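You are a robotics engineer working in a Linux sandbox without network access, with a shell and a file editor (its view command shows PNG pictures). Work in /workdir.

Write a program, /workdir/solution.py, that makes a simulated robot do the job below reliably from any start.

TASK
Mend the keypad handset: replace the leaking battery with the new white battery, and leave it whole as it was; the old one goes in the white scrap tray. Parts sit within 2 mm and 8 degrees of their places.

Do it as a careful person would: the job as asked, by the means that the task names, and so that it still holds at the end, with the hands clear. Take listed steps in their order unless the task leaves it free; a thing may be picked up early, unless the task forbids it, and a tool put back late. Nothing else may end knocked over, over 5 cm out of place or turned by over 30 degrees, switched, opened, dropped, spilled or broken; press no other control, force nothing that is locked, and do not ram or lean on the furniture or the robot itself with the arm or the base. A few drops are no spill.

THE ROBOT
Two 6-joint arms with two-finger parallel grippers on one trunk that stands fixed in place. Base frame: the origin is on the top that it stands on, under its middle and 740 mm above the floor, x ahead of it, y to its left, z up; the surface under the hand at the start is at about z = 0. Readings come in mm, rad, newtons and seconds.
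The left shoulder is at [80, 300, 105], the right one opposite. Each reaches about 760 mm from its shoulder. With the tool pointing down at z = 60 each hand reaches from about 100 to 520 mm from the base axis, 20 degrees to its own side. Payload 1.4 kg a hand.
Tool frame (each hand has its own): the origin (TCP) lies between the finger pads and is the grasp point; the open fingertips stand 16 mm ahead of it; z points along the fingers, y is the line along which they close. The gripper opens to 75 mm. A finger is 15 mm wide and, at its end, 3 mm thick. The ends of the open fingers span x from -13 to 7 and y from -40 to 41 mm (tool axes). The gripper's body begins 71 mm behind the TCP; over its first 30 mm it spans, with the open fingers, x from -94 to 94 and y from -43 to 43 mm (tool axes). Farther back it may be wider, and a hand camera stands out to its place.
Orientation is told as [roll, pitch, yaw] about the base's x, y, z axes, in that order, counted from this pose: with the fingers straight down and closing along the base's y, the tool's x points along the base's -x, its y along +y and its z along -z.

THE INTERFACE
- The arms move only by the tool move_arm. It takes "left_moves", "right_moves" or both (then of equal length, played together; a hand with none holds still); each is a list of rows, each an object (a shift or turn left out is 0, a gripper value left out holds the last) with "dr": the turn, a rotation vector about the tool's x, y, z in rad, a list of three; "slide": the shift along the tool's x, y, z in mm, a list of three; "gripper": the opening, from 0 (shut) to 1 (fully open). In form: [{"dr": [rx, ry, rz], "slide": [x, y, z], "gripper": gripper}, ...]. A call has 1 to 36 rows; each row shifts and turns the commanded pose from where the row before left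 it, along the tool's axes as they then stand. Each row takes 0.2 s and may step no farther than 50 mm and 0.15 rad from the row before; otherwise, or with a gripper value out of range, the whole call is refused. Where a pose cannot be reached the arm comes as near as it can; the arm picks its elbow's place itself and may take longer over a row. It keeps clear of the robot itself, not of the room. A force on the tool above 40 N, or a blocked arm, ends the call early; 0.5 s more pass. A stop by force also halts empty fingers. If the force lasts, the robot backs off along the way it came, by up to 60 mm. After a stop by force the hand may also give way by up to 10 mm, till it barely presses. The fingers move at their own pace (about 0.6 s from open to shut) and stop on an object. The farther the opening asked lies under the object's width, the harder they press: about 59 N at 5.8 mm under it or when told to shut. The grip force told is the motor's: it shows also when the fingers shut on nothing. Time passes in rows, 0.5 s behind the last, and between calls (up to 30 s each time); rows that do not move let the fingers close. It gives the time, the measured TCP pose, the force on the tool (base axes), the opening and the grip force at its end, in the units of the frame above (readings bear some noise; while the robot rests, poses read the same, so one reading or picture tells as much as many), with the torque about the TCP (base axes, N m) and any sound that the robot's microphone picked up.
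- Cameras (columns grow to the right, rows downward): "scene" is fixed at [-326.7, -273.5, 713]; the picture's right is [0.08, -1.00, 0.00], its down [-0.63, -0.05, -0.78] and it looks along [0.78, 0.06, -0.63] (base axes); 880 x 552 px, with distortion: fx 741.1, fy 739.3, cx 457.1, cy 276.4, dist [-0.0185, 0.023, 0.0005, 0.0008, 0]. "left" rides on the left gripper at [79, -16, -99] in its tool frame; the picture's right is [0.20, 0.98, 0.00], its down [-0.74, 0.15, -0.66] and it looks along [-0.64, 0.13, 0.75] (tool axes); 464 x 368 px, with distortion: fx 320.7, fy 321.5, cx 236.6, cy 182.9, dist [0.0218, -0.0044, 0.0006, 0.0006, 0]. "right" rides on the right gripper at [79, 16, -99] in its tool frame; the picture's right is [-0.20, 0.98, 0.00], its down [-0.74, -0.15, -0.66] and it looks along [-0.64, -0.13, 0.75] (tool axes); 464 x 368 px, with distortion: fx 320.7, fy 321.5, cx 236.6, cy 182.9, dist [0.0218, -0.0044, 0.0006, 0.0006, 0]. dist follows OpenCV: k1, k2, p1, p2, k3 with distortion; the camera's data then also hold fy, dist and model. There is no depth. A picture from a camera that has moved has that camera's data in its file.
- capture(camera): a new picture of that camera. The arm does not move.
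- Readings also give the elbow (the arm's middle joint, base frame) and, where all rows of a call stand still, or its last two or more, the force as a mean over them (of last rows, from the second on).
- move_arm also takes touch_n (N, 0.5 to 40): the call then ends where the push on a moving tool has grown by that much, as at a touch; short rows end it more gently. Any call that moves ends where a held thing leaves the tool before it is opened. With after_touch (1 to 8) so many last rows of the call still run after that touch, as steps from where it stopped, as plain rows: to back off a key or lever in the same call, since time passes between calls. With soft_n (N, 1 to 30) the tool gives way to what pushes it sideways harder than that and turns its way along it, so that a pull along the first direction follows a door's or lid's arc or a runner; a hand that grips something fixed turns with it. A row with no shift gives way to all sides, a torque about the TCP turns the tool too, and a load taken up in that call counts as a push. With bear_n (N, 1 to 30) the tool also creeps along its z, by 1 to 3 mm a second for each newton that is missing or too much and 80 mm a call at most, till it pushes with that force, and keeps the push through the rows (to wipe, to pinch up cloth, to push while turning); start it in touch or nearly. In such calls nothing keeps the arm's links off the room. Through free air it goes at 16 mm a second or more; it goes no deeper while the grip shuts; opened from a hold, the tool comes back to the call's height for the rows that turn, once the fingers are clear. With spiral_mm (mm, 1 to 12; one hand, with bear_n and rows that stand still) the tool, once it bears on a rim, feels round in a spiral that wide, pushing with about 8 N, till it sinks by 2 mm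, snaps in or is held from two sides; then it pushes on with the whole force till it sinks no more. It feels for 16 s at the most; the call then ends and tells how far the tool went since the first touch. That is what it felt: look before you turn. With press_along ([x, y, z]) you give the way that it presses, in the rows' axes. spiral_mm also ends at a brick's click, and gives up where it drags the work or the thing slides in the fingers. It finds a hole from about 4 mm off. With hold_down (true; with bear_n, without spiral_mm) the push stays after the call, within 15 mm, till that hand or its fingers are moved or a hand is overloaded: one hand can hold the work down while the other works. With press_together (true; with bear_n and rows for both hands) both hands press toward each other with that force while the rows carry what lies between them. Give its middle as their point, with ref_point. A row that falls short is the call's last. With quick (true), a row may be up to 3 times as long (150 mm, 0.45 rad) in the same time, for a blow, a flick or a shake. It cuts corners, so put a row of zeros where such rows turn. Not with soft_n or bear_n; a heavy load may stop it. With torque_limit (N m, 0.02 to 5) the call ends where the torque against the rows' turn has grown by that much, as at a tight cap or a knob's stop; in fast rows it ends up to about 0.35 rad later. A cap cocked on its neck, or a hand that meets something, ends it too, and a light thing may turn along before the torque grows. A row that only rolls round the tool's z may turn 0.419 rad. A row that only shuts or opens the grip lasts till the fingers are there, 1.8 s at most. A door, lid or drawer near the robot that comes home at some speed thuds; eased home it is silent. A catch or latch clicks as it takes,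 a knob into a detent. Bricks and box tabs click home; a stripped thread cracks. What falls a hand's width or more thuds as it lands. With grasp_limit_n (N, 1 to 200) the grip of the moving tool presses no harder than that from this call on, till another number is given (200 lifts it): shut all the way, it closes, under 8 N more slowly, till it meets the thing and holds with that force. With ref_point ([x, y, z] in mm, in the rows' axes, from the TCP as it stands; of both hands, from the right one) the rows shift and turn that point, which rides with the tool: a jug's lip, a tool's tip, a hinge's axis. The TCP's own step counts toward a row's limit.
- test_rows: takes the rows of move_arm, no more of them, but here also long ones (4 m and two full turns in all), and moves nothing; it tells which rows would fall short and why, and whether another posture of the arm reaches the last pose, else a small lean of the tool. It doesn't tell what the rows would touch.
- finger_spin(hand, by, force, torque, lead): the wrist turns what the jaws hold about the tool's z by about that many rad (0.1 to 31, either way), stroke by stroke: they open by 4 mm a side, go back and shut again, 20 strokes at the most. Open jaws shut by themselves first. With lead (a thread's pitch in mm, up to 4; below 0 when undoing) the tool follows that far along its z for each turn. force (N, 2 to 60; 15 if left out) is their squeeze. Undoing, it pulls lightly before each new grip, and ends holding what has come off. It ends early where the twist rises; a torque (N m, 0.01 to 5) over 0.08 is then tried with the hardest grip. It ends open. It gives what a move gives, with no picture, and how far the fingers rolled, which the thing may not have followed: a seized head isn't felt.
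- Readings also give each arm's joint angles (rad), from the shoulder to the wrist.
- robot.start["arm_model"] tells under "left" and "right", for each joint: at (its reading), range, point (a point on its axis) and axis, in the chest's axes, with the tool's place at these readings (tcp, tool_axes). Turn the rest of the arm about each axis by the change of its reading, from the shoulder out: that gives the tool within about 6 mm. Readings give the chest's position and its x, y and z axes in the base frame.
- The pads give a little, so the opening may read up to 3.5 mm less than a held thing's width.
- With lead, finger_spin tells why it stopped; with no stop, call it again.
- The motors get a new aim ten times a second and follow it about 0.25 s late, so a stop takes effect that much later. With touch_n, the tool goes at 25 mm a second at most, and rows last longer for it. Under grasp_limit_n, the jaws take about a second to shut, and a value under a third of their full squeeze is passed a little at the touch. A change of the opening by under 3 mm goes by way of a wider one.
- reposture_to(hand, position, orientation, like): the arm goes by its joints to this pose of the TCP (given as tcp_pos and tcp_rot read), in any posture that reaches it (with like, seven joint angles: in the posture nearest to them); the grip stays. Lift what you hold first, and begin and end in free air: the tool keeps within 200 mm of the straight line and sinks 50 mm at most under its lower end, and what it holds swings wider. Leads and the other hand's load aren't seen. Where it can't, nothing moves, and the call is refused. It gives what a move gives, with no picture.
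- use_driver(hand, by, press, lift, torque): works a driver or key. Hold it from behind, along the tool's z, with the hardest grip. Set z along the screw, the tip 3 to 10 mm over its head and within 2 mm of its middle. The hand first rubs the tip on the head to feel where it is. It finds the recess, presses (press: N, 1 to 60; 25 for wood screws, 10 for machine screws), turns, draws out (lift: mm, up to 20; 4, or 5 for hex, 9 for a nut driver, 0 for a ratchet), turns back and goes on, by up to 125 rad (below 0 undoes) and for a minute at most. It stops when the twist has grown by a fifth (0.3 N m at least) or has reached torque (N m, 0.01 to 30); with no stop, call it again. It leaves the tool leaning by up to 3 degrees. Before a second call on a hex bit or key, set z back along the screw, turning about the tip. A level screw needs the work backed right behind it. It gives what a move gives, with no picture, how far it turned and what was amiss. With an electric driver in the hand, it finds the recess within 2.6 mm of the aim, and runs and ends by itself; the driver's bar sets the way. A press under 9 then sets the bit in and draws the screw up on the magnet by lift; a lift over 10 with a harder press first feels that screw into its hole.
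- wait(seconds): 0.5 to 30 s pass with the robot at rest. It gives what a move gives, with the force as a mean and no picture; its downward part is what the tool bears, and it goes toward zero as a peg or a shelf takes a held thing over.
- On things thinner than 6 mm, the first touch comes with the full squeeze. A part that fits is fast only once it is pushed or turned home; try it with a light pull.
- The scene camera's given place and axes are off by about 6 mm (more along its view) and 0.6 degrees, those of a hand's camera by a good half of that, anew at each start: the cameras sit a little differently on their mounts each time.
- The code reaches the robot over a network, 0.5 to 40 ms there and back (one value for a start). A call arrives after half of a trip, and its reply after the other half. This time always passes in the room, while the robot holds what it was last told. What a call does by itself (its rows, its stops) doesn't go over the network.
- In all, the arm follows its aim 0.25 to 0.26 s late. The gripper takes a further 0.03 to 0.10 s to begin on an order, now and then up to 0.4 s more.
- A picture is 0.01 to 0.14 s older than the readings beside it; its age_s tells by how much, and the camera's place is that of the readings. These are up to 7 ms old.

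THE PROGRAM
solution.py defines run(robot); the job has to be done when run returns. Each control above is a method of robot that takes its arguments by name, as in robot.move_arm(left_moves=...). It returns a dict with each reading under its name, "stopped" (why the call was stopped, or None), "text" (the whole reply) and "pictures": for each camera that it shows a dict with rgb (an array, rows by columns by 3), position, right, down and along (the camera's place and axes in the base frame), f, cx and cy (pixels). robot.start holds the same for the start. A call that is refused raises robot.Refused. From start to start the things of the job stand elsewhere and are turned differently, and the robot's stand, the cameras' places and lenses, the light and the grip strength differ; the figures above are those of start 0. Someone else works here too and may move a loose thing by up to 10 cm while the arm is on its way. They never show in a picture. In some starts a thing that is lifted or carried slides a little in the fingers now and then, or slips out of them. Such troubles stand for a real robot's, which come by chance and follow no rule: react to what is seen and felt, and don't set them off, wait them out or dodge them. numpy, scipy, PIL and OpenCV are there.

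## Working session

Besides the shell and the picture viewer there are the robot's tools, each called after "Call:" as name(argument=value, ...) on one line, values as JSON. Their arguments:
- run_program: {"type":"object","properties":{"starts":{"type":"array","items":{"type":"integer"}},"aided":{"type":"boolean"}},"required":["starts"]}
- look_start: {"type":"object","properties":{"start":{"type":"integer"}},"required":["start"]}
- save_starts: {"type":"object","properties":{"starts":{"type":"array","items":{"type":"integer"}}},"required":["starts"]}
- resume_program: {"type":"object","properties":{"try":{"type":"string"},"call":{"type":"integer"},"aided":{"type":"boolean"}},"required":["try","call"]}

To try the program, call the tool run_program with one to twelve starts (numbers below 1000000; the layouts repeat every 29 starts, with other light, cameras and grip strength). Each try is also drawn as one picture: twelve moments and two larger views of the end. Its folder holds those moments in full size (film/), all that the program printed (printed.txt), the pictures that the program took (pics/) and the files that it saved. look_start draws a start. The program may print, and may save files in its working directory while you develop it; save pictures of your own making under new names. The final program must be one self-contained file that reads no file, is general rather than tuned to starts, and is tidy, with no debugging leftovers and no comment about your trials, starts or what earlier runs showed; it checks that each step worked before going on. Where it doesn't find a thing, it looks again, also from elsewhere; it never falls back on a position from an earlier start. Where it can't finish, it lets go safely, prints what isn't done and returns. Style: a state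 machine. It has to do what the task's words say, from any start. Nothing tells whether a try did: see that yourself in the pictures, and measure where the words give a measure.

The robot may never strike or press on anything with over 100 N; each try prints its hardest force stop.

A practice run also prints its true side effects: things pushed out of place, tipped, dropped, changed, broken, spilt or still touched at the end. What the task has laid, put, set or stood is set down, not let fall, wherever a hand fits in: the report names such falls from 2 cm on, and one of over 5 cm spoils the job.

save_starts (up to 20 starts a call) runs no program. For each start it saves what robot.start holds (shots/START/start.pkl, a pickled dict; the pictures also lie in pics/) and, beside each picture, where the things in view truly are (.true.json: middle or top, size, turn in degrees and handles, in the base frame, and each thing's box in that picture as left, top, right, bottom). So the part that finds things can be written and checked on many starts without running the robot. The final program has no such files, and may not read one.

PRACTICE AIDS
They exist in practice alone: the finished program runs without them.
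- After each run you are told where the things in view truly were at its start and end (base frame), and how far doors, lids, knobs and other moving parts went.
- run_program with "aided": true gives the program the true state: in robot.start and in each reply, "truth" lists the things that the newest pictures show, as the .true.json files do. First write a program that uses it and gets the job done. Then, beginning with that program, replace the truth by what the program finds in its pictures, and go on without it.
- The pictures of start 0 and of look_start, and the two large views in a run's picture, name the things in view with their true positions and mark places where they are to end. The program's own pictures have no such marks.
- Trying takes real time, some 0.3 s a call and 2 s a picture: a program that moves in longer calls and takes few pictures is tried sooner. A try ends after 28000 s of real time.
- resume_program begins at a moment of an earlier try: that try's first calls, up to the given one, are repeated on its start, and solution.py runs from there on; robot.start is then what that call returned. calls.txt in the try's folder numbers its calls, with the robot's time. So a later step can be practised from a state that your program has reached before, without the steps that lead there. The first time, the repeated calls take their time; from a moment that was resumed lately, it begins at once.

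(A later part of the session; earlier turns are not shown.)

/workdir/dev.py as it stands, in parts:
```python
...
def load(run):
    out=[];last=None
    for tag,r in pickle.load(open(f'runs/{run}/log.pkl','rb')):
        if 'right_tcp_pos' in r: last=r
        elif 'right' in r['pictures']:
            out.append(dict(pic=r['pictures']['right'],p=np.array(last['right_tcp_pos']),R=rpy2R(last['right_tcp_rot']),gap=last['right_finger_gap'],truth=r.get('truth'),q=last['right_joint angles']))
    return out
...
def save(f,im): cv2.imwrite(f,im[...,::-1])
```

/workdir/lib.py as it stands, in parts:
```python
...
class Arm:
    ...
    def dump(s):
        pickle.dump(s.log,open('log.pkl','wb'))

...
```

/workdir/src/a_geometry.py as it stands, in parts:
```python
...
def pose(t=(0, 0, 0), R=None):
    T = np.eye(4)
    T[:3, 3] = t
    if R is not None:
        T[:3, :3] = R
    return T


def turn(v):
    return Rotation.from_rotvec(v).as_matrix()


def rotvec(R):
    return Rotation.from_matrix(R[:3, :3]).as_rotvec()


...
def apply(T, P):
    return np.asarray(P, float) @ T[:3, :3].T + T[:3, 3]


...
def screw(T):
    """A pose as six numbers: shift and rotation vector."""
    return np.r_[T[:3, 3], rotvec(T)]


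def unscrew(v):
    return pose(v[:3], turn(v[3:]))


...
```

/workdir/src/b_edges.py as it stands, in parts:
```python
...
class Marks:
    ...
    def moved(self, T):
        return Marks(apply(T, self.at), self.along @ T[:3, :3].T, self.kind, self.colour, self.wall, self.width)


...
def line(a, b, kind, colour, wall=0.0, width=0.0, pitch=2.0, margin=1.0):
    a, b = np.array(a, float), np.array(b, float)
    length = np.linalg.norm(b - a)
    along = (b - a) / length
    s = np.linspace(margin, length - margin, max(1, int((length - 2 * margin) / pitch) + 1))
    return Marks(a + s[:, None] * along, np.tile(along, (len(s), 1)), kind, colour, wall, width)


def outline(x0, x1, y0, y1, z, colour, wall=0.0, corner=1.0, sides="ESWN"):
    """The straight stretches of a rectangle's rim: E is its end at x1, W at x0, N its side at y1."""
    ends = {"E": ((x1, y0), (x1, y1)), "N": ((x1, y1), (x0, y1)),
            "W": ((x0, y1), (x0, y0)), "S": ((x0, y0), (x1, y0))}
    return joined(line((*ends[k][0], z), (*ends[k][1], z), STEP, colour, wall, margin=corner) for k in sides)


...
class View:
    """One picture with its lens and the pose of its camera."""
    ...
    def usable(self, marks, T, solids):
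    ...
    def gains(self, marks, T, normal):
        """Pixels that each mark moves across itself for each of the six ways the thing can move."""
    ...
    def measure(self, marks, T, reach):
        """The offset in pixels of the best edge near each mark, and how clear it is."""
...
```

View /workdir/start0/pics/000_scene.png

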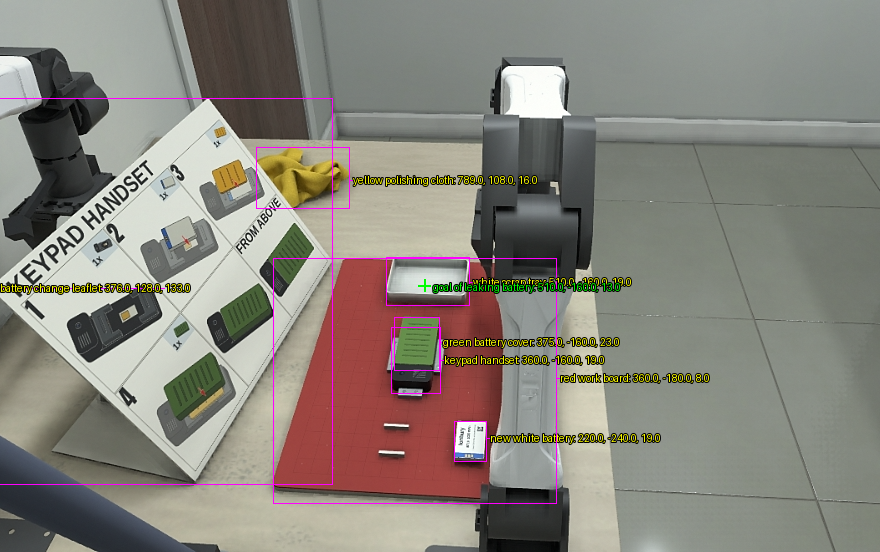

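```bash
cd /workdir; python3 -c "
from eng import *
P=pickle.load(open('posed.pkl','rb'))
ids=[0,2,5,26,32,34,36,39,45,47,49,52]
ims=[]
for i in ids:
    im=P[i]['pic']['rgb'].copy(); cv2.putText(im,str(i),(5,15),0,.5,(255,255,0)); ims.append(im)
save('v/m.png',np.vstack([np.hstack(ims[k:k+4]) for k in (0,4,8)]))
"
```

```text
(no output)
```

View /workdir/v/m.png

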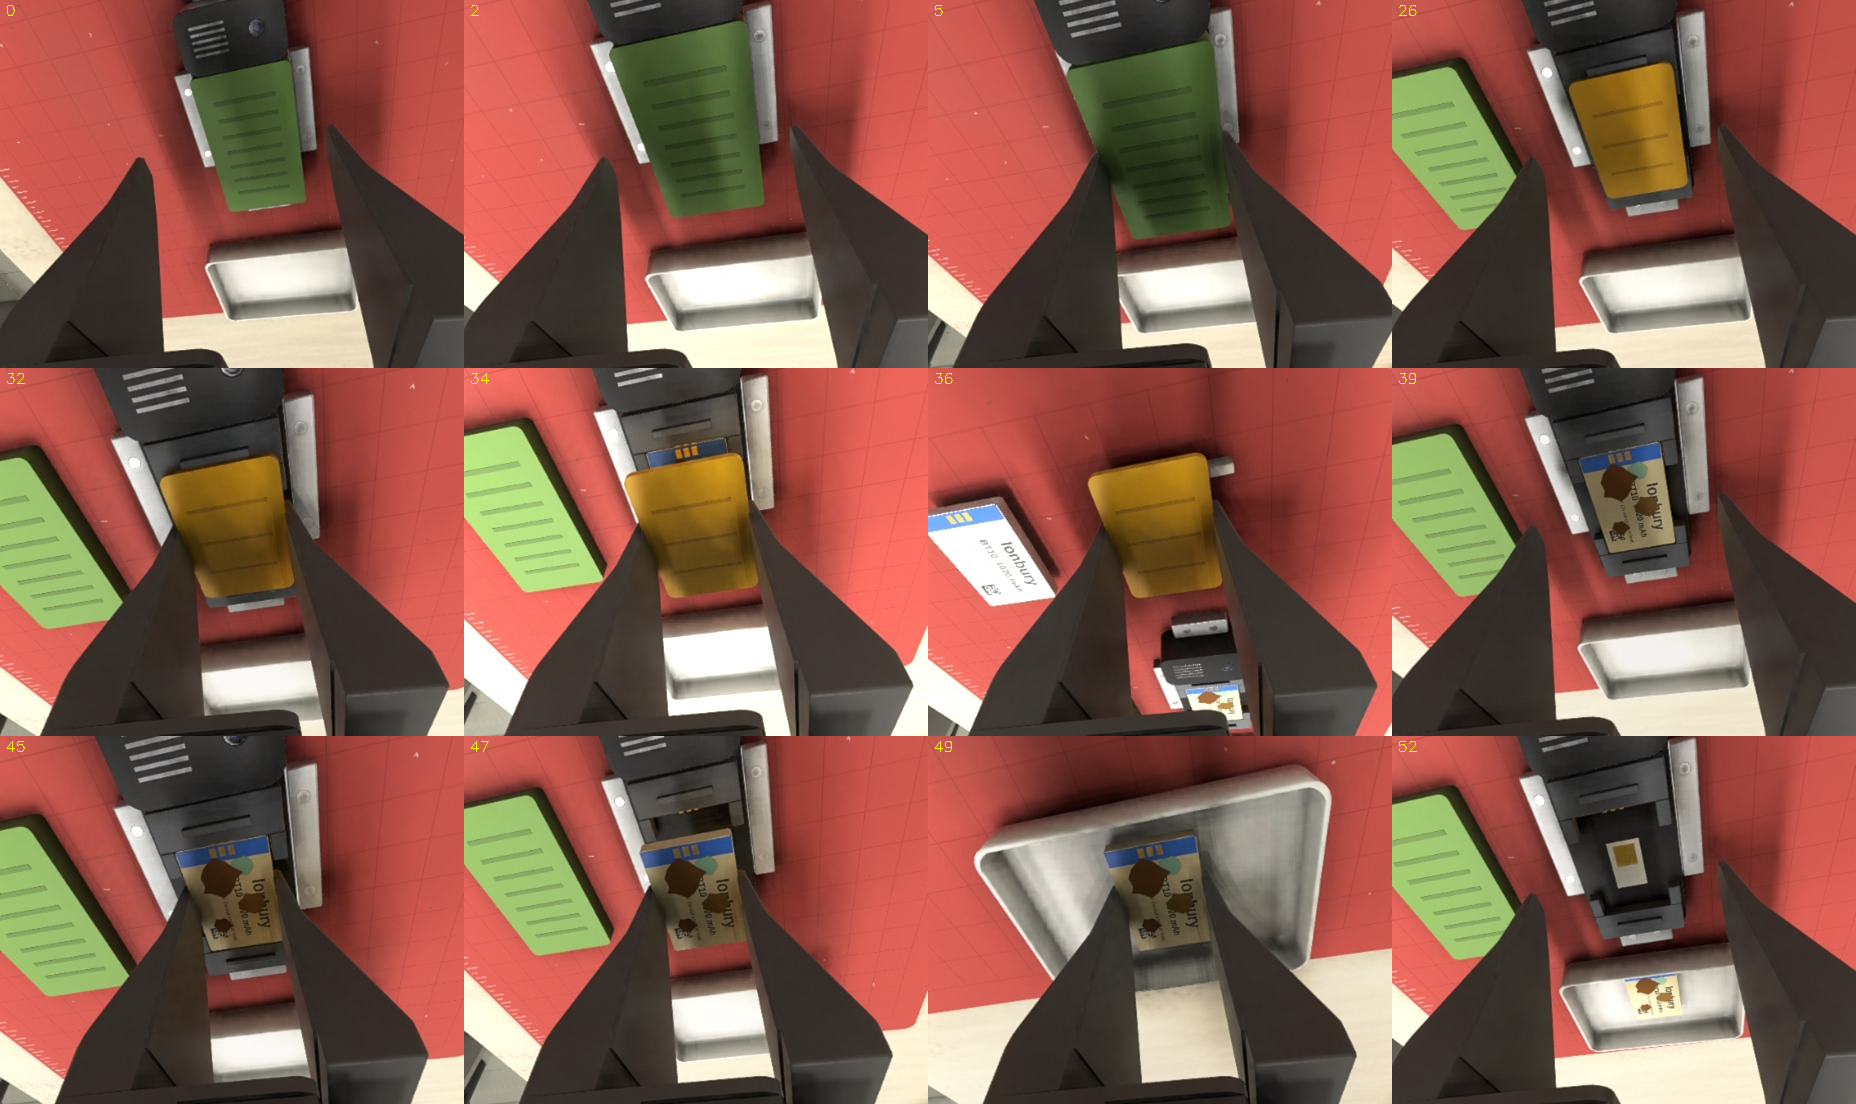

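```bash
cd /workdir; cat > mv.py <<'EOF'
from eng import *
P=pickle.load(open('posed.pkl','rb'))
I=np.eye(4)
_V={}
def V(i):
    if i not in _V:
        v=View(P[i]['pic']); v.T=P[i]['T']; v.blocked=P[i]['blocked']; _V[i]=v
    return _V[i]
def fitline(name,m,ids,solids=(),T=I,zs=1.0):
    out=np.cross(m.along[0],[0,0,1]); x=np.zeros(2)
    for span in (4,3,2,2):
        A=[];b=[];w=[];who=[]
        mm=m.moved(pose(out*x[0]+[0,0,x[1]]))
        for i in ids:
            v=V(i); u=v.usable(mm,T,solids)
            if len(u.at)<3: continue
            off,cl,n=v.measure(u,T,span); g=v.gains(u,T,n)
            A.append(np.c_[g[:,:3]@out,g[:,2]]); b.append(off); w.append(cl); who+= [i]*len(off)
        if not A: print(name,'none'); return
        A=np.vstack(A);b=np.concatenate(b);w=np.concatenate(w); who=np.array(who); d=np.zeros(2)
        for _ in range(5):
            r=b-A@d; ww=w**2*np.maximum(0,1-(r/(span*.7))**2)**2
            d=np.linalg.solve((A.T*ww)@A+np.diag([.1,1/zs**2]),(A.T*ww)@b-np.array([0,x[1]/zs**2]))
        x+=d
    c=m.at.mean(0)+out*x[0]+[0,0,x[1]]
    ax=1 if abs(m.along[0][0])>.5 else 0
    print(f"{name:10s} {'xy'[ax]}={c[ax]:.2f} z={c[2]:.2f}  ",' '.join(f"{i}:{np.median(r[who==i]):+.1f}/{np.median(w[who==i]):.1f}" for i in np.unique(who)))
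def rect(name,x0,x1,y0,y1,z,col,ids,wall=0,corner=2,sides='ESWN',**k):
    for s in sides: fitline(name+s,outline(x0,x1,y0,y1,z,col,wall,corner,s),ids,**k)
EOF
cat > t1.py <<'EOF'
from mv import *
ids=[13,14,15,16,17,18]
print('nest (empty)')
rect('sideN',330,390,-134.4,-124.7,16,ANY,ids,wall=7)
rect('sideS',330,390,-195.3,-185.6,16,ANY,ids,wall=7)
rect('endW',287.8,299.5,-175,-145,16,ANY,ids,wall=7)
rect('endE',420.5,432,-175,-145,16,ANY,ids,wall=7)
print('cover')
ids=[0,1,2,3,7,8,9,19,20,21]
rect('cover',329.5,419.5,-185,-135,28.8,GREEN,ids,wall=11,corner=5)
for k in range(-3,4): fitline('rib',line((374.5+10*k,-176,28.8),(374.5+10*k,-144,28.8),DARK_LINE,ANY,width=2.4),ids)
print('lid')
ids=[25,26,27,28,29,30]
rect('lid',342.3,406.3,-181,-139,27,YELLOW,ids,wall=4,corner=6)
for k in range(-1,2): fitline('rib',line((374.3+16*k,-175,27),(374.3+16*k,-145,27),DARK_LINE,ANY,width=1.5),ids)
for k in range(5): fitline('slit',line((307.5+3*k,-178,29),(307.5+3*k,-162,29),LIGHT_LINE,ANY,width=1.3),ids)
print('old')
ids=[38,39,40,41,42,43]
rect('old',347.8,400.8,-177.6,-143.6,23,ANY,ids,wall=0,corner=2)
rect('band',347.8,354.3,-177.6,-143.6,23,BLUE,ids,wall=0,corner=1)
for k in range(5): fitline('slit',line((307.5+3*k,-178,29),(307.5+3*k,-162,29),LIGHT_LINE,ANY,width=1.3),ids)
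print('bay')
ids=[51,52,53,54,55]
rect('sim',364,389,-167.5,-152.5,17.3,ANY,ids,corner=1)
for k in range(5): fitline('slit',line((307.5+3*k,-178,29),(307.5+3*k,-162,29),LIGHT_LINE,ANY,width=1.3),ids)
EOF
python3 t1.py
```

```text
nest (empty)
sideNE     x=389.84 z=15.84   13:-0.1/0.9 14:-0.0/0.9 15:+0.0/0.8 16:+0.2/0.9 17:-0.0/0.9 18:-0.1/0.9
sideNS     y=-134.31 z=15.42   16:+0.0/0.9 17:-0.0/0.9
sideNW     x=329.90 z=15.68   13:+0.1/0.9 14:-0.0/0.8 15:+0.1/0.9 17:-0.0/0.9
sideNN     y=-124.60 z=15.92   13:+0.2/0.9 14:+0.1/0.9 15:-0.0/0.9 16:-0.1/0.9 17:-0.1/0.9 18:-0.1/0.9
sideSE     x=389.84 z=15.73   13:-0.1/0.9 14:-0.1/0.9 15:+0.0/0.8 16:-0.0/0.9 17:+0.2/0.8 18:-0.1/0.9
sideSS     y=-195.03 z=15.69   13:-0.0/0.9 14:-0.1/0.9 15:+0.0/0.9 16:+0.1/0.9 17:+0.2/0.9 18:-0.1/0.9
sideSW     x=329.97 z=15.88   13:-0.1/0.9 14:-0.2/0.9 15:+0.1/0.9 16:+0.1/0.9
sideSN     y=-185.57 z=15.68   13:-0.2/0.9 14:-0.1/0.9 15:-0.1/0.9 16:+0.1/0.9 17:+0.4/0.8 18:-0.2/0.9
endWE      x=299.34 z=15.70   13:-0.0/0.9 15:-0.0/0.9 16:-0.0/0.8 17:+0.0/0.9
endWS      y=-175.01 z=15.71   15:+0.0/0.9 16:+0.0/0.9 17:-0.1/0.9
endWW      x=287.70 z=15.89   16:+0.0/0.9 17:-0.0/0.9
endWN      y=-144.74 z=15.76   16:-0.0/0.9 17:+0.0/0.9
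endEE      x=431.90 z=15.96   13:+0.0/0.9 14:+0.0/0.9 15:-0.0/0.8 16:+0.1/0.9 17:-0.0/0.9 18:-0.0/0.9
endES      y=-174.98 z=15.66   13:-0.0/0.9 14:+0.0/0.9 15:-0.0/0.8 16:+0.1/0.9 18:-0.0/0.9
endEW      x=420.72 z=15.32   13:+0.0/0.9 14:-0.1/0.9 15:+0.1/0.9 16:+0.1/0.9 17:-0.1/0.9 18:+0.0/0.9
endEN      y=-144.76 z=16.06   13:-0.0/0.9 14:+0.0/0.9 15:-0.1/0.8 17:+0.0/0.9 18:+0.1/0.9
cover
coverE     x=418.29 z=29.62   0:-0.3/0.7 1:+0.1/0.7 2:+0.1/0.6 3:-0.1/0.6 7:-0.2/0.8 8:+0.2/0.7 9:+0.0/0.6 19:-0.2/0.7 20:+0.2/0.7 21:+0.0/0.6
coverS     y=-184.89 z=28.32   0:+0.1/0.8 1:+0.0/0.8 2:-0.0/0.9 3:+0.0/0.7 7:+0.1/0.8 8:+0.0/0.8 9:+0.0/0.9 19:+0.1/0.8 20:-0.0/0.8 21:-0.0/0.9
coverW     x=329.35 z=28.76   0:-0.0/0.9 1:-0.0/0.9 2:-0.0/0.9 3:+0.1/0.9 7:-0.0/0.9 8:+0.0/0.9 9:+0.0/0.9 19:-0.0/0.9 20:-0.0/0.9 21:-0.0/0.9
coverN     y=-134.85 z=28.93   0:-0.1/0.7 1:-0.1/0.7 2:+0.1/0.7 3:+0.2/0.7 7:-0.1/0.7 8:-0.1/0.6 9:-0.0/0.6 19:-0.1/0.7 20:-0.1/0.6 21:-0.0/0.6
rib        x=344.32 z=28.51   0:-0.1/0.8 1:+0.0/0.8 2:+0.2/0.8 3:-0.0/0.8 7:-0.1/0.8 8:-0.0/0.8 9:+0.1/0.8 19:-0.1/0.8 20:-0.1/0.8 21:+0.1/0.8
rib        x=354.27 z=28.63   0:-0.0/0.8 1:-0.0/0.8 2:+0.2/0.8 3:+0.1/0.8 7:-0.1/0.8 8:-0.0/0.8 9:+0.1/0.8 19:-0.1/0.8 20:-0.1/0.8 21:+0.1/0.8
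rib        x=364.24 z=28.68   0:-0.0/0.8 1:-0.1/0.8 2:+0.1/0.8 3:-0.0/0.8 7:+0.0/0.8 8:-0.1/0.8 9:+0.0/0.8 19:+0.0/0.8 20:+0.1/0.8 21:+0.0/0.8
rib        x=374.20 z=28.70   0:+0.0/0.8 1:-0.0/0.8 2:+0.0/0.8 3:+0.1/0.8 7:-0.0/0.8 8:-0.0/0.8 9:+0.1/0.8 19:+0.0/0.8 20:-0.0/0.8 21:+0.1/0.8
rib        x=384.25 z=28.64   0:+0.0/0.8 1:-0.0/0.8 2:+0.0/0.8 3:-0.0/0.8 7:+0.0/0.8 8:-0.1/0.8 9:-0.0/0.8 19:+0.0/0.8 20:+0.0/0.8 21:+0.1/0.8
rib        x=394.26 z=28.63   0:+0.0/0.8 1:+0.0/0.8 2:-0.0/0.8 3:-0.0/0.8 7:+0.1/0.8 8:-0.0/0.8 9:-0.0/0.8 19:+0.0/0.8 20:-0.0/0.8 21:+0.0/0.8
rib        x=404.28 z=28.61   0:+0.0/0.8 1:+0.0/0.8 2:+0.1/0.8 3:-0.0/0.8 7:+0.1/0.8 8:+0.1/0.8 9:-0.0/0.8 19:+0.1/0.8 20:-0.0/0.8 21:-0.0/0.8
lid
lidE       x=405.81 z=26.75   25:-0.0/0.8 26:+0.1/0.8 27:-0.0/0.8 28:-0.0/0.8 29:+0.0/0.8 30:+0.0/0.8
lidS       y=-180.77 z=26.53   25:+0.1/0.8 26:+0.1/0.8 27:-0.2/0.8 28:-0.1/0.8 29:-0.2/0.7 30:-0.0/0.8
lidW       x=341.66 z=26.62   25:+0.1/0.9 26:-0.0/0.9 27:-0.0/0.9 28:-0.1/0.9 29:+0.0/0.8
lidN       y=-138.67 z=26.64   25:+0.0/0.9 26:+0.2/0.9 27:+0.2/0.9 28:-0.4/0.7 29:-0.2/0.7 30:+0.2/0.9
rib        x=357.74 z=26.63   25:+0.1/0.8 26:-0.0/0.8 27:-0.0/0.7 28:-0.0/0.7 29:+0.1/0.8 30:-0.0/0.8
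rib        x=373.72 z=26.64   25:-0.0/0.7 26:+0.1/0.8 27:+0.0/0.7 28:+0.0/0.8 29:+0.1/0.8 30:+0.0/0.8
rib        x=389.72 z=26.68   25:+0.0/0.7 26:-0.0/0.7 27:-0.0/0.7 28:+0.0/0.8 29:+0.0/0.8 30:+0.0/0.8
slit       x=307.48 z=28.88   25:+0.0/0.9 27:+0.0/0.9 28:+0.0/0.9 29:-0.1/0.9
slit       x=310.48 z=28.87   25:+0.0/0.9 27:+0.0/0.9 28:-0.0/0.9
slit       x=313.47 z=28.87   25:+0.0/0.9 27:-0.0/0.9 28:-0.0/0.9
slit       x=316.48 z=28.86   25:-0.0/0.9 26:-0.1/0.9 27:-0.0/0.9 28:+0.0/0.9 30:-0.0/0.9
slit       x=319.47 z=28.88   25:-0.0/0.9 26:-0.1/0.9 27:+0.0/0.9 28:-0.0/0.9 30:+0.1/0.9
old
oldE       x=400.55 z=22.67   38:-0.1/0.9 39:+0.0/0.9 40:-0.0/0.9 41:+0.0/0.9 42:+0.1/0.8 43:-0.0/0.9
oldS       y=-177.43 z=22.73   38:+0.1/0.9 39:-0.0/0.9 40:+0.0/0.9 41:+0.0/0.9 42:+0.1/0.9 43:+0.0/0.9
oldW       x=347.27 z=22.75   38:+0.3/0.8 39:-0.0/0.8 40:-0.1/0.8 41:-0.1/0.8 42:+0.1/0.8 43:+0.0/0.8
oldN       y=-143.28 z=22.75   38:+0.0/0.9 39:+0.0/0.9 40:+0.0/0.9 41:+0.0/0.9 42:+0.1/0.8 43:+0.0/0.9
bandE      x=354.33 z=22.80   38:-0.1/0.8 39:-0.1/0.8 40:-0.0/0.8 41:-0.0/0.8 42:-0.0/0.8 43:-0.1/0.8
bandS      y=-177.60 z=22.76   38:-0.0/0.8 39:-0.0/0.8 40:+0.1/0.8 41:+0.1/0.8 42:-0.0/0.8 43:-0.0/0.8
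bandW      x=347.33 z=22.74   38:+0.1/0.7 39:+0.1/0.7 40:-0.0/0.7 41:+0.0/0.8 42:+0.0/0.8 43:-0.0/0.8
bandN      y=-143.44 z=22.75   38:+0.0/0.8 39:-0.1/0.9 40:-0.1/0.9 41:-0.0/0.8 42:+0.0/0.8 43:+0.1/0.8
slit       x=307.80 z=28.91   38:-0.0/0.9 41:+0.0/0.9 42:+0.0/0.9
slit       x=310.83 z=28.86   38:+0.0/0.9 41:+0.0/0.9 42:+0.0/0.9
slit       x=313.82 z=28.88   38:+0.0/0.9 41:+0.0/0.9
slit       x=316.82 z=28.92   38:-0.1/0.9 39:+0.0/0.9 40:+0.0/0.9 41:-0.0/0.9
slit       x=319.82 z=28.86   38:-0.0/0.9 39:+0.0/0.9 40:+0.0/0.9 41:+0.0/0.9
bay
simE       x=389.21 z=17.40   51:+0.0/0.9 52:+0.0/0.9 53:-0.0/0.9 54:+0.0/0.9 55:-0.0/0.9
simS       y=-167.85 z=17.28   51:-0.0/0.9 52:-0.0/0.9 53:+0.0/0.9 54:+0.0/0.9 55:-0.0/0.9
simW       x=364.01 z=17.28   51:-0.0/0.9 52:-0.1/0.9 53:+0.0/0.9 54:-0.0/0.9 55:+0.0/0.9
simN       y=-152.60 z=17.29   51:+0.0/0.9 52:-0.0/0.9 53:-0.1/0.9 54:+0.0/0.9 55:+0.0/0.9
slit       x=307.68 z=28.82   51:+0.1/0.9 53:-0.1/0.9 54:+0.0/0.9 55:+0.0/0.9
slit       x=310.68 z=28.79   51:+0.1/0.9 53:-0.1/0.9 54:+0.0/0.9 55:+0.0/0.9
slit       x=313.69 z=28.86   51:+0.1/0.9 53:-0.0/0.9 54:-0.0/0.9 55:+0.1/0.9
slit       x=316.69 z=28.79   51:+0.1/0.9 53:-0.1/0.9 54:+0.0/0.9
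slit       x=319.69 z=28.84   51:+0.0/0.9 52:+0.0/0.9 53:-0.0/0.9 54:+0.0/0.9
```

```bash
cd /workdir; python3 -c "
import pickle,pprint
s=pickle.load(open('shots/2/start.pkl','rb'))
print(s.keys())
pprint.pprint(s['arm_model']['right'],width=200)
print(s['text'])
print({k:v for k,v in s['pictures']['right'].items() if k!='rgb'})
import numpy as np
for i in range(0,40,3):
    s=pickle.load(open(f'shots/{i}/start.pkl','rb')); print(i,s['right_tcp_pos'],s['right_tcp_rot'],s['right_joint angles'],s['chest position'],s['left_tcp_pos'])
"
```

```text
dict_keys(['stopped', 'text', 't', 'left_tcp_pos', 'left_tcp_rot', 'left_wrist_force', 'left_torque', 'left_finger_gap', 'left_gripper_force', 'left_joint angles', 'left_elbow', 'right_tcp_pos', 'right_tcp_rot', 'right_wrist_force', 'right_torque', 'right_finger_gap', 'right_gripper_force', 'right_joint angles', 'right_elbow', 'chest position', 'chest axes', 'pictures', 'arm_model'])
{'at': [0.0089, 0.45448, 0.0, 1.28893, 1.41808, 1.56137, 0.01257],
 'axis': [[0.0, 0.0, 1.0], [-0.0089, 1.0, 0.0], [0.0, 0.0, 0.0], [-0.0089, 1.0, 0.0], [-0.0089, 1.0, 0.0], [-0.9998, -0.0089, 0.0199], [-0.0199, 0.0093, -0.9998]],
 'point': [[60.0, -300.0, -40.9], [80.0, -299.8, 0.0], [80.0, -299.8, 0.0], [195.9, -298.8, 237.2], [447.5, -296.5, 254.3], [485.6, -296.2, 179.5], [445.4, -296.2, 145.0]],
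 'range': [[-2.58309, 3.01942], [-1.53589, 2.05949], [0.0, 0.0], [0.03491, 3.05433], [-1.53589, 1.53589], [0.03491, 3.10669], [-2.05949, 2.05949]],
 'slides': [False, False, False, False, False, False, False],
 'tcp': [398.8, -294.9, 14.9],
 'tool_axes': [[-0.9998, 0.0037, 0.02], [0.0039, 1.0, 0.0092], [-0.0199, 0.0093, -0.9998]]}
t: 0.0
left_tcp_pos: [395.2, 295.2, 121.3]
left_tcp_rot: [-0.011, 0.017, 0.004]
left_wrist_force: [0.1, -0.5, 0.9]
left_torque: [-0.04, 0.0, 0.04]
left_finger_gap: 75.0
left_gripper_force: 0.0
left_joint angles: [0.007, 0.436, 0.0, 1.309, 1.412, 1.56, 0.01]
left_elbow: [190.1, 297.9, 345.2]
right_tcp_pos: [398.7, -295.2, 119.8]
right_tcp_rot: [0.009, 0.019, -0.003]
right_wrist_force: [-0.8, -0.2, 0.2]
right_torque: [0.0, 0.0, 0.02]
right_finger_gap: 75.1
right_gripper_force: 0.0
right_joint angles: [0.009, 0.454, 0.0, 1.288, 1.419, 1.562, 0.012]
right_elbow: [196.4, -299.2, 341.9]
chest position: [0.0, 0.1, 105.0]
chest axes: [[1.0, 0.0, 0.0], [0.0, 1.0, 0.0], [0.0, 0.0, 1.0]]
{'position': array([ 322.1, -279.7,  221.1]), 'right': array([0.2067, 0.9784, 0.0035]), 'down': array([ 0.751 , -0.161 ,  0.6404]), 'along': array([ 0.6272, -0.1297, -0.768 ]), 'f': 320.7, 'cx': 236.6, 'cy': 182.9, 'fy': 321.5, 'dist': array([ 0.0218, -0.0044,  0.0006,  0.0006,  0.    ]), 'model': 'radial', 'age_s': 0.035}
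0 [395.9, -295.0, 123.8] [0.012, 0.029, -0.003] [0.007, 0.452, 0.0, 1.278, 1.442, 1.559, 0.01] [0.1, -0.1, 105.0] [399.2, 294.4, 123.7]
3 [394.3, -294.5, 128.4] [0.012, 0.03, 0.0] [0.009, 0.449, 0.0, 1.265, 1.457, 1.559, 0.01] [-0.1, -0.1, 104.9] [398.2, 295.1, 126.1]
6 [397.7, -295.0, 125.0] [0.011, 0.009, -0.002] [0.009, 0.44, 0.0, 1.288, 1.422, 1.559, 0.01] [0.1, -0.1, 104.9] [306.1, 295.5, 128.0]
9 [394.5, -295.6, 128.0] [0.007, 0.031, -0.005] [0.007, 0.45, 0.0, 1.264, 1.457, 1.564, 0.012] [0.0, 0.1, 105.2] [393.1, 294.9, 126.4]
12 [398.8, -295.3, 121.0] [0.008, 0.019, -0.001] [0.009, 0.454, 0.0, 1.283, 1.422, 1.562, 0.01] [-0.1, -0.0, 105.1] [393.1, 295.4, 117.0]
15 [398.2, -294.9, 121.6] [0.008, 0.023, -0.002] [0.009, 0.456, 0.0, 1.283, 1.428, 1.562, 0.01] [0.1, 0.1, 105.0] [391.9, 294.9, 119.8]
18 [398.2, -294.4, 120.0] [0.014, 0.021, 0.003] [0.01, 0.454, 0.0, 1.292, 1.419, 1.557, 0.007] [0.1, -0.1, 105.0] [398.3, 294.7, 115.2]
21 [398.2, -294.8, 121.0] [0.01, 0.021, -0.001] [0.01, 0.454, 0.0, 1.286, 1.424, 1.56, 0.01] [0.1, 0.1, 105.0] [394.8, 294.8, 116.2]
24 [398.6, -294.6, 120.5] [0.012, 0.021, -0.002] [0.009, 0.454, 0.0, 1.286, 1.421, 1.559, 0.01] [0.0, 0.1, 105.1] [396.7, 294.7, 115.6]
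27 [397.8, -294.2, 121.0] [0.012, 0.023, -0.004] [0.009, 0.454, 0.0, 1.286, 1.424, 1.559, 0.012] [-0.2, 0.2, 104.9] [397.3, 294.4, 115.8]
30 [398.2, -294.4, 121.1] [0.012, 0.023, -0.002] [0.009, 0.454, 0.0, 1.285, 1.424, 1.559, 0.01] [0.1, 0.1, 105.1] [393.1, 295.5, 117.1]
33 [400.2, -295.3, 119.9] [0.009, 0.014, -0.003] [0.007, 0.454, 0.0, 1.29, 1.412, 1.562, 0.012] [-0.0, 0.2, 104.9] [396.9, 294.8, 114.8]
36 [398.6, -294.6, 122.4] [0.01, 0.01, 0.0] [0.01, 0.447, 0.0, 1.288, 1.417, 1.56, 0.009] [0.1, -0.1, 105.1] [399.0, 294.5, 111.1]
39 [394.9, -295.0, 125.4] [0.011, 0.033, -0.007] [0.007, 0.452, 0.0, 1.271, 1.45, 1.56, 0.014] [0.0, -0.1, 105.0] [398.5, 295.7, 119.8]
```

```bash
cd /workdir; cat > src/d_chain.py <<'EOF'
# ---------------------------------------------------------------- the arm's joints

DOWN = np.diag([-1.0, 1.0, -1.0])       # tool axes with the fingers straight down


class Chain:
    """Kinematics of one arm, from the model that the robot gives at the start."""

    def __init__(self, start, side):
        model = start["arm_model"][side]
        chest = pose(start["chest position"], np.array(start["chest axes"], float).T)
        real = [k for k, axis in enumerate(model["axis"]) if np.any(axis)]
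        axes = np.array(model["axis"], float)[real] @ chest[:3, :3].T
        self.axes = axes / np.linalg.norm(axes, axis=1, keepdims=True)
        self.points = apply(chest, np.array(model["point"], float)[real])
        self.rest = np.array(model["at"], float)[real]
        self.low, self.high = np.array(model["range"], float)[real].T
        u, _, v = np.linalg.svd(np.array(model["tool_axes"], float).T)
        self.tool = chest @ pose(model["tcp"], u @ v)

    def forward(self, q):
        """The tool's pose at these joint angles, and how it moves with each of them."""
        T, frames = np.eye(4), []
        for axis, point, angle in zip(self.axes, self.points, q - self.rest):
            frames.append((T[:3, :3] @ axis, apply(T, point)))
            R = turn(axis * angle)
            T = T @ pose(point - R @ point, R)
        T = T @ self.tool
        return T, np.array([np.r_[np.cross(axis, T[:3, 3] - point), axis] for axis, point in frames]).T

    def solve(self, goal, q):
        """The joint angles near q that bring the tool to the goal, or None."""
        q = np.array(q, float)
        for _ in range(40):
            T, J = self.forward(q)
            miss = np.r_[goal[:3, 3] - T[:3, 3], rotvec(goal @ inv(T))]
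            if np.abs(miss[:3]).max() < 1e-3 and np.abs(miss[3:]).max() < 1e-6:
                return q
            step = np.linalg.lstsq(J, miss, rcond=None)[0]
            q += step * min(1.0, 0.4 / np.abs(step).max())
        return None

    def within(self, q, margin):
        return q is not None and bool(np.all((q > self.low + margin) & (q < self.high - margin)))
EOF
cat > solution.py <<'EOF'
import pickle
for _f in ('head','a_geometry','d_chain'): exec(open(f'/workdir/src/{_f}.py').read())
def reading(r): return pose(r['right_tcp_pos'],Rotation.from_euler('xyz',r['right_tcp_rot']).as_matrix()@DOWN)
def run(robot):
    ch=Chain(robot.start,'right'); cmd=reading(robot.start); log=[]
    q=ch.solve(cmd,ch.rest)
    def go(T,tag,n=None,pad=0):
        nonlocal cmd,q
        d=screw(inv(cmd)@T)
        n=n or max(1,int(np.ceil(max(np.linalg.norm(d[:3])/25,np.linalg.norm(d[3:])/.1))))
        rows=[];C=cmd
        for k in range(1,n+1):
            N=cmd@unscrew(d*k/n); s=screw(inv(C)@N); C=N
            rows.append({'slide':s[:3].tolist(),'dr':s[3:].tolist()})
        r=robot.move_arm(right_moves=rows+[{'slide':[0,0,0]}]*pad); cmd=T
        q=ch.solve(cmd,q); qm=ch.solve(reading(r),q)
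        if r['stopped'] or 'reach' in r['text']: print('!!',r['text'])
        log.append((tag,q.copy(),qm,r['right_wrist_force'],r['right_torque'],r['t'],r['right_joint angles']))
    rng=np.random.default_rng(1)
    for P in ((370,-160,70),(225,-235,70)):
        go(pose(P,turn((0,-.06,0))@DOWN),'go'); q0=q.copy()
        amp=np.array([.02,.02,.02,.04,.04,.04])
        for s in list(np.arange(0,1.01,.125))+list(np.arange(.875,-1.01,-.125))+list(np.arange(-.875,0.01,.125)):
            go(ch.forward(q0+amp*s*np.array([1,1,-1,1,1,1]))[0],'tri')
        for k in range(30):
            go(ch.forward(q0+amp*rng.uniform(-1,1,6))[0],'rnd')
            if k%10==0: go(cmd,'still',pad=4)
    pickle.dump(log,open('id.pkl','wb'))
EOF
```

```text
(no output)
```

Call:
run_program(starts=[2,5,7], aided=true)

```text
start 2: the program ran to its end; ended at 104 s after 134 calls; force stops 0; side effects: none; picture: runs/014_start2/film.png
truly, at the start (base frame, mm): new white battery middle [220.0, -240.0, 19.0], turned 0.0 degrees; green battery cover middle [375.0, -160.0, 23.0], turned 0.0 degrees; scrap top [510.0, -160.0, 13.0], turned 0.0 degrees; battery change leaflet middle [404.0, 148.0, 133.0], turned 0.0 degrees; red work board middle [360.0, -180.0, 8.0], turned 0.0 degrees; keypad handset middle [360.0, -160.0, 19.0], turned 0.0 degrees; white scrap tray middle [510.0, -160.0, 19.0], turned 0.0 degrees; yellow polishing cloth middle [789.0, 108.0, 16.0]
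truly, at the end (base frame, mm): new white battery middle [220.0, -240.0, 19.0], turned 0.0 degrees; green battery cover middle [375.0, -160.0, 23.0], turned 0.0 degrees; scrap top [510.0, -160.0, 13.0], turned 0.0 degrees; battery change leaflet middle [404.0, 148.0, 133.0], turned 0.0 degrees; keypad handset middle [360.0, -160.0, 19.0], turned 0.0 degrees; red work board middle [360.0, -180.0, 8.0], turned 0.0 degrees; white scrap tray middle [510.0, -160.0, 19.0], turned 0.0 degrees; yellow polishing cloth middle [789.0, 108.0, 16.0]

start 5: the program ran to its end; ended at 106 s after 134 calls; force stops 0; side effects: none; picture: runs/014_start5/film.png
truly, at the start (base frame, mm): new white battery middle [220.0, -240.0, 19.0], turned 0.0 degrees; green battery cover middle [375.0, -160.0, 23.0], turned 0.0 degrees; scrap top [510.0, -160.0, 13.0], turned 0.0 degrees; battery change leaflet middle [383.0, 165.0, 133.0], turned 4.0 degrees; red work board middle [360.0, -180.0, 8.0], turned 0.0 degrees; keypad handset middle [360.0, -160.0, 19.0], turned 0.0 degrees; white scrap tray middle [510.0, -160.0, 19.0], turned 0.0 degrees; yellow polishing cloth middle [789.0, 108.0, 16.0]
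truly, at the end (base frame, mm): new white battery middle [220.0, -240.0, 19.0], turned 0.0 degrees; green battery cover middle [375.0, -160.0, 23.0], turned 0.0 degrees; scrap top [510.0, -160.0, 13.0], turned 0.0 degrees; battery change leaflet middle [383.0, 165.0, 133.0], turned 4.0 degrees; keypad handset middle [360.0, -160.0, 19.0], turned 0.0 degrees; red work board middle [360.0, -180.0, 8.0], turned 0.0 degrees; white scrap tray middle [510.0, -160.0, 19.0], turned 0.0 degrees; yellow polishing cloth middle [789.0, 108.0, 16.0]

start 7: the program ran to its end; ended at 106 s after 134 calls; force stops 0; side effects: none; picture: runs/014_start7/film.png
truly, at the start (base frame, mm): new white battery middle [220.0, -240.0, 19.0], turned 0.0 degrees; green battery cover middle [375.0, -160.0, 23.0], turned 0.0 degrees; scrap top [510.0, -160.0, 13.0], turned 0.0 degrees; red work board middle [360.0, -180.0, 8.0], turned 0.0 degrees; keypad handset middle [360.0, -160.0, 19.0], turned 0.0 degrees; battery change leaflet middle [411.0, 123.0, 133.0], turned -6.0 degrees; white scrap tray middle [510.0, -160.0, 19.0], turned 0.0 degrees; yellow polishing cloth middle [789.0, 108.0, 16.0]
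truly, at the end (base frame, mm): new white battery middle [220.0, -240.0, 19.0], turned 0.0 degrees; green battery cover middle [375.0, -160.0, 23.0], turned 0.0 degrees; keypad handset middle [360.0, -160.0, 19.0], turned 0.0 degrees; red work board middle [360.0, -180.0, 8.0], turned 0.0 degrees; battery change leaflet middle [411.0, 123.0, 133.0], turned -6.0 degrees; white scrap tray middle [510.0, -160.0, 19.0], turned 0.0 degrees; yellow polishing cloth middle [789.0, 108.0, 16.0]
```

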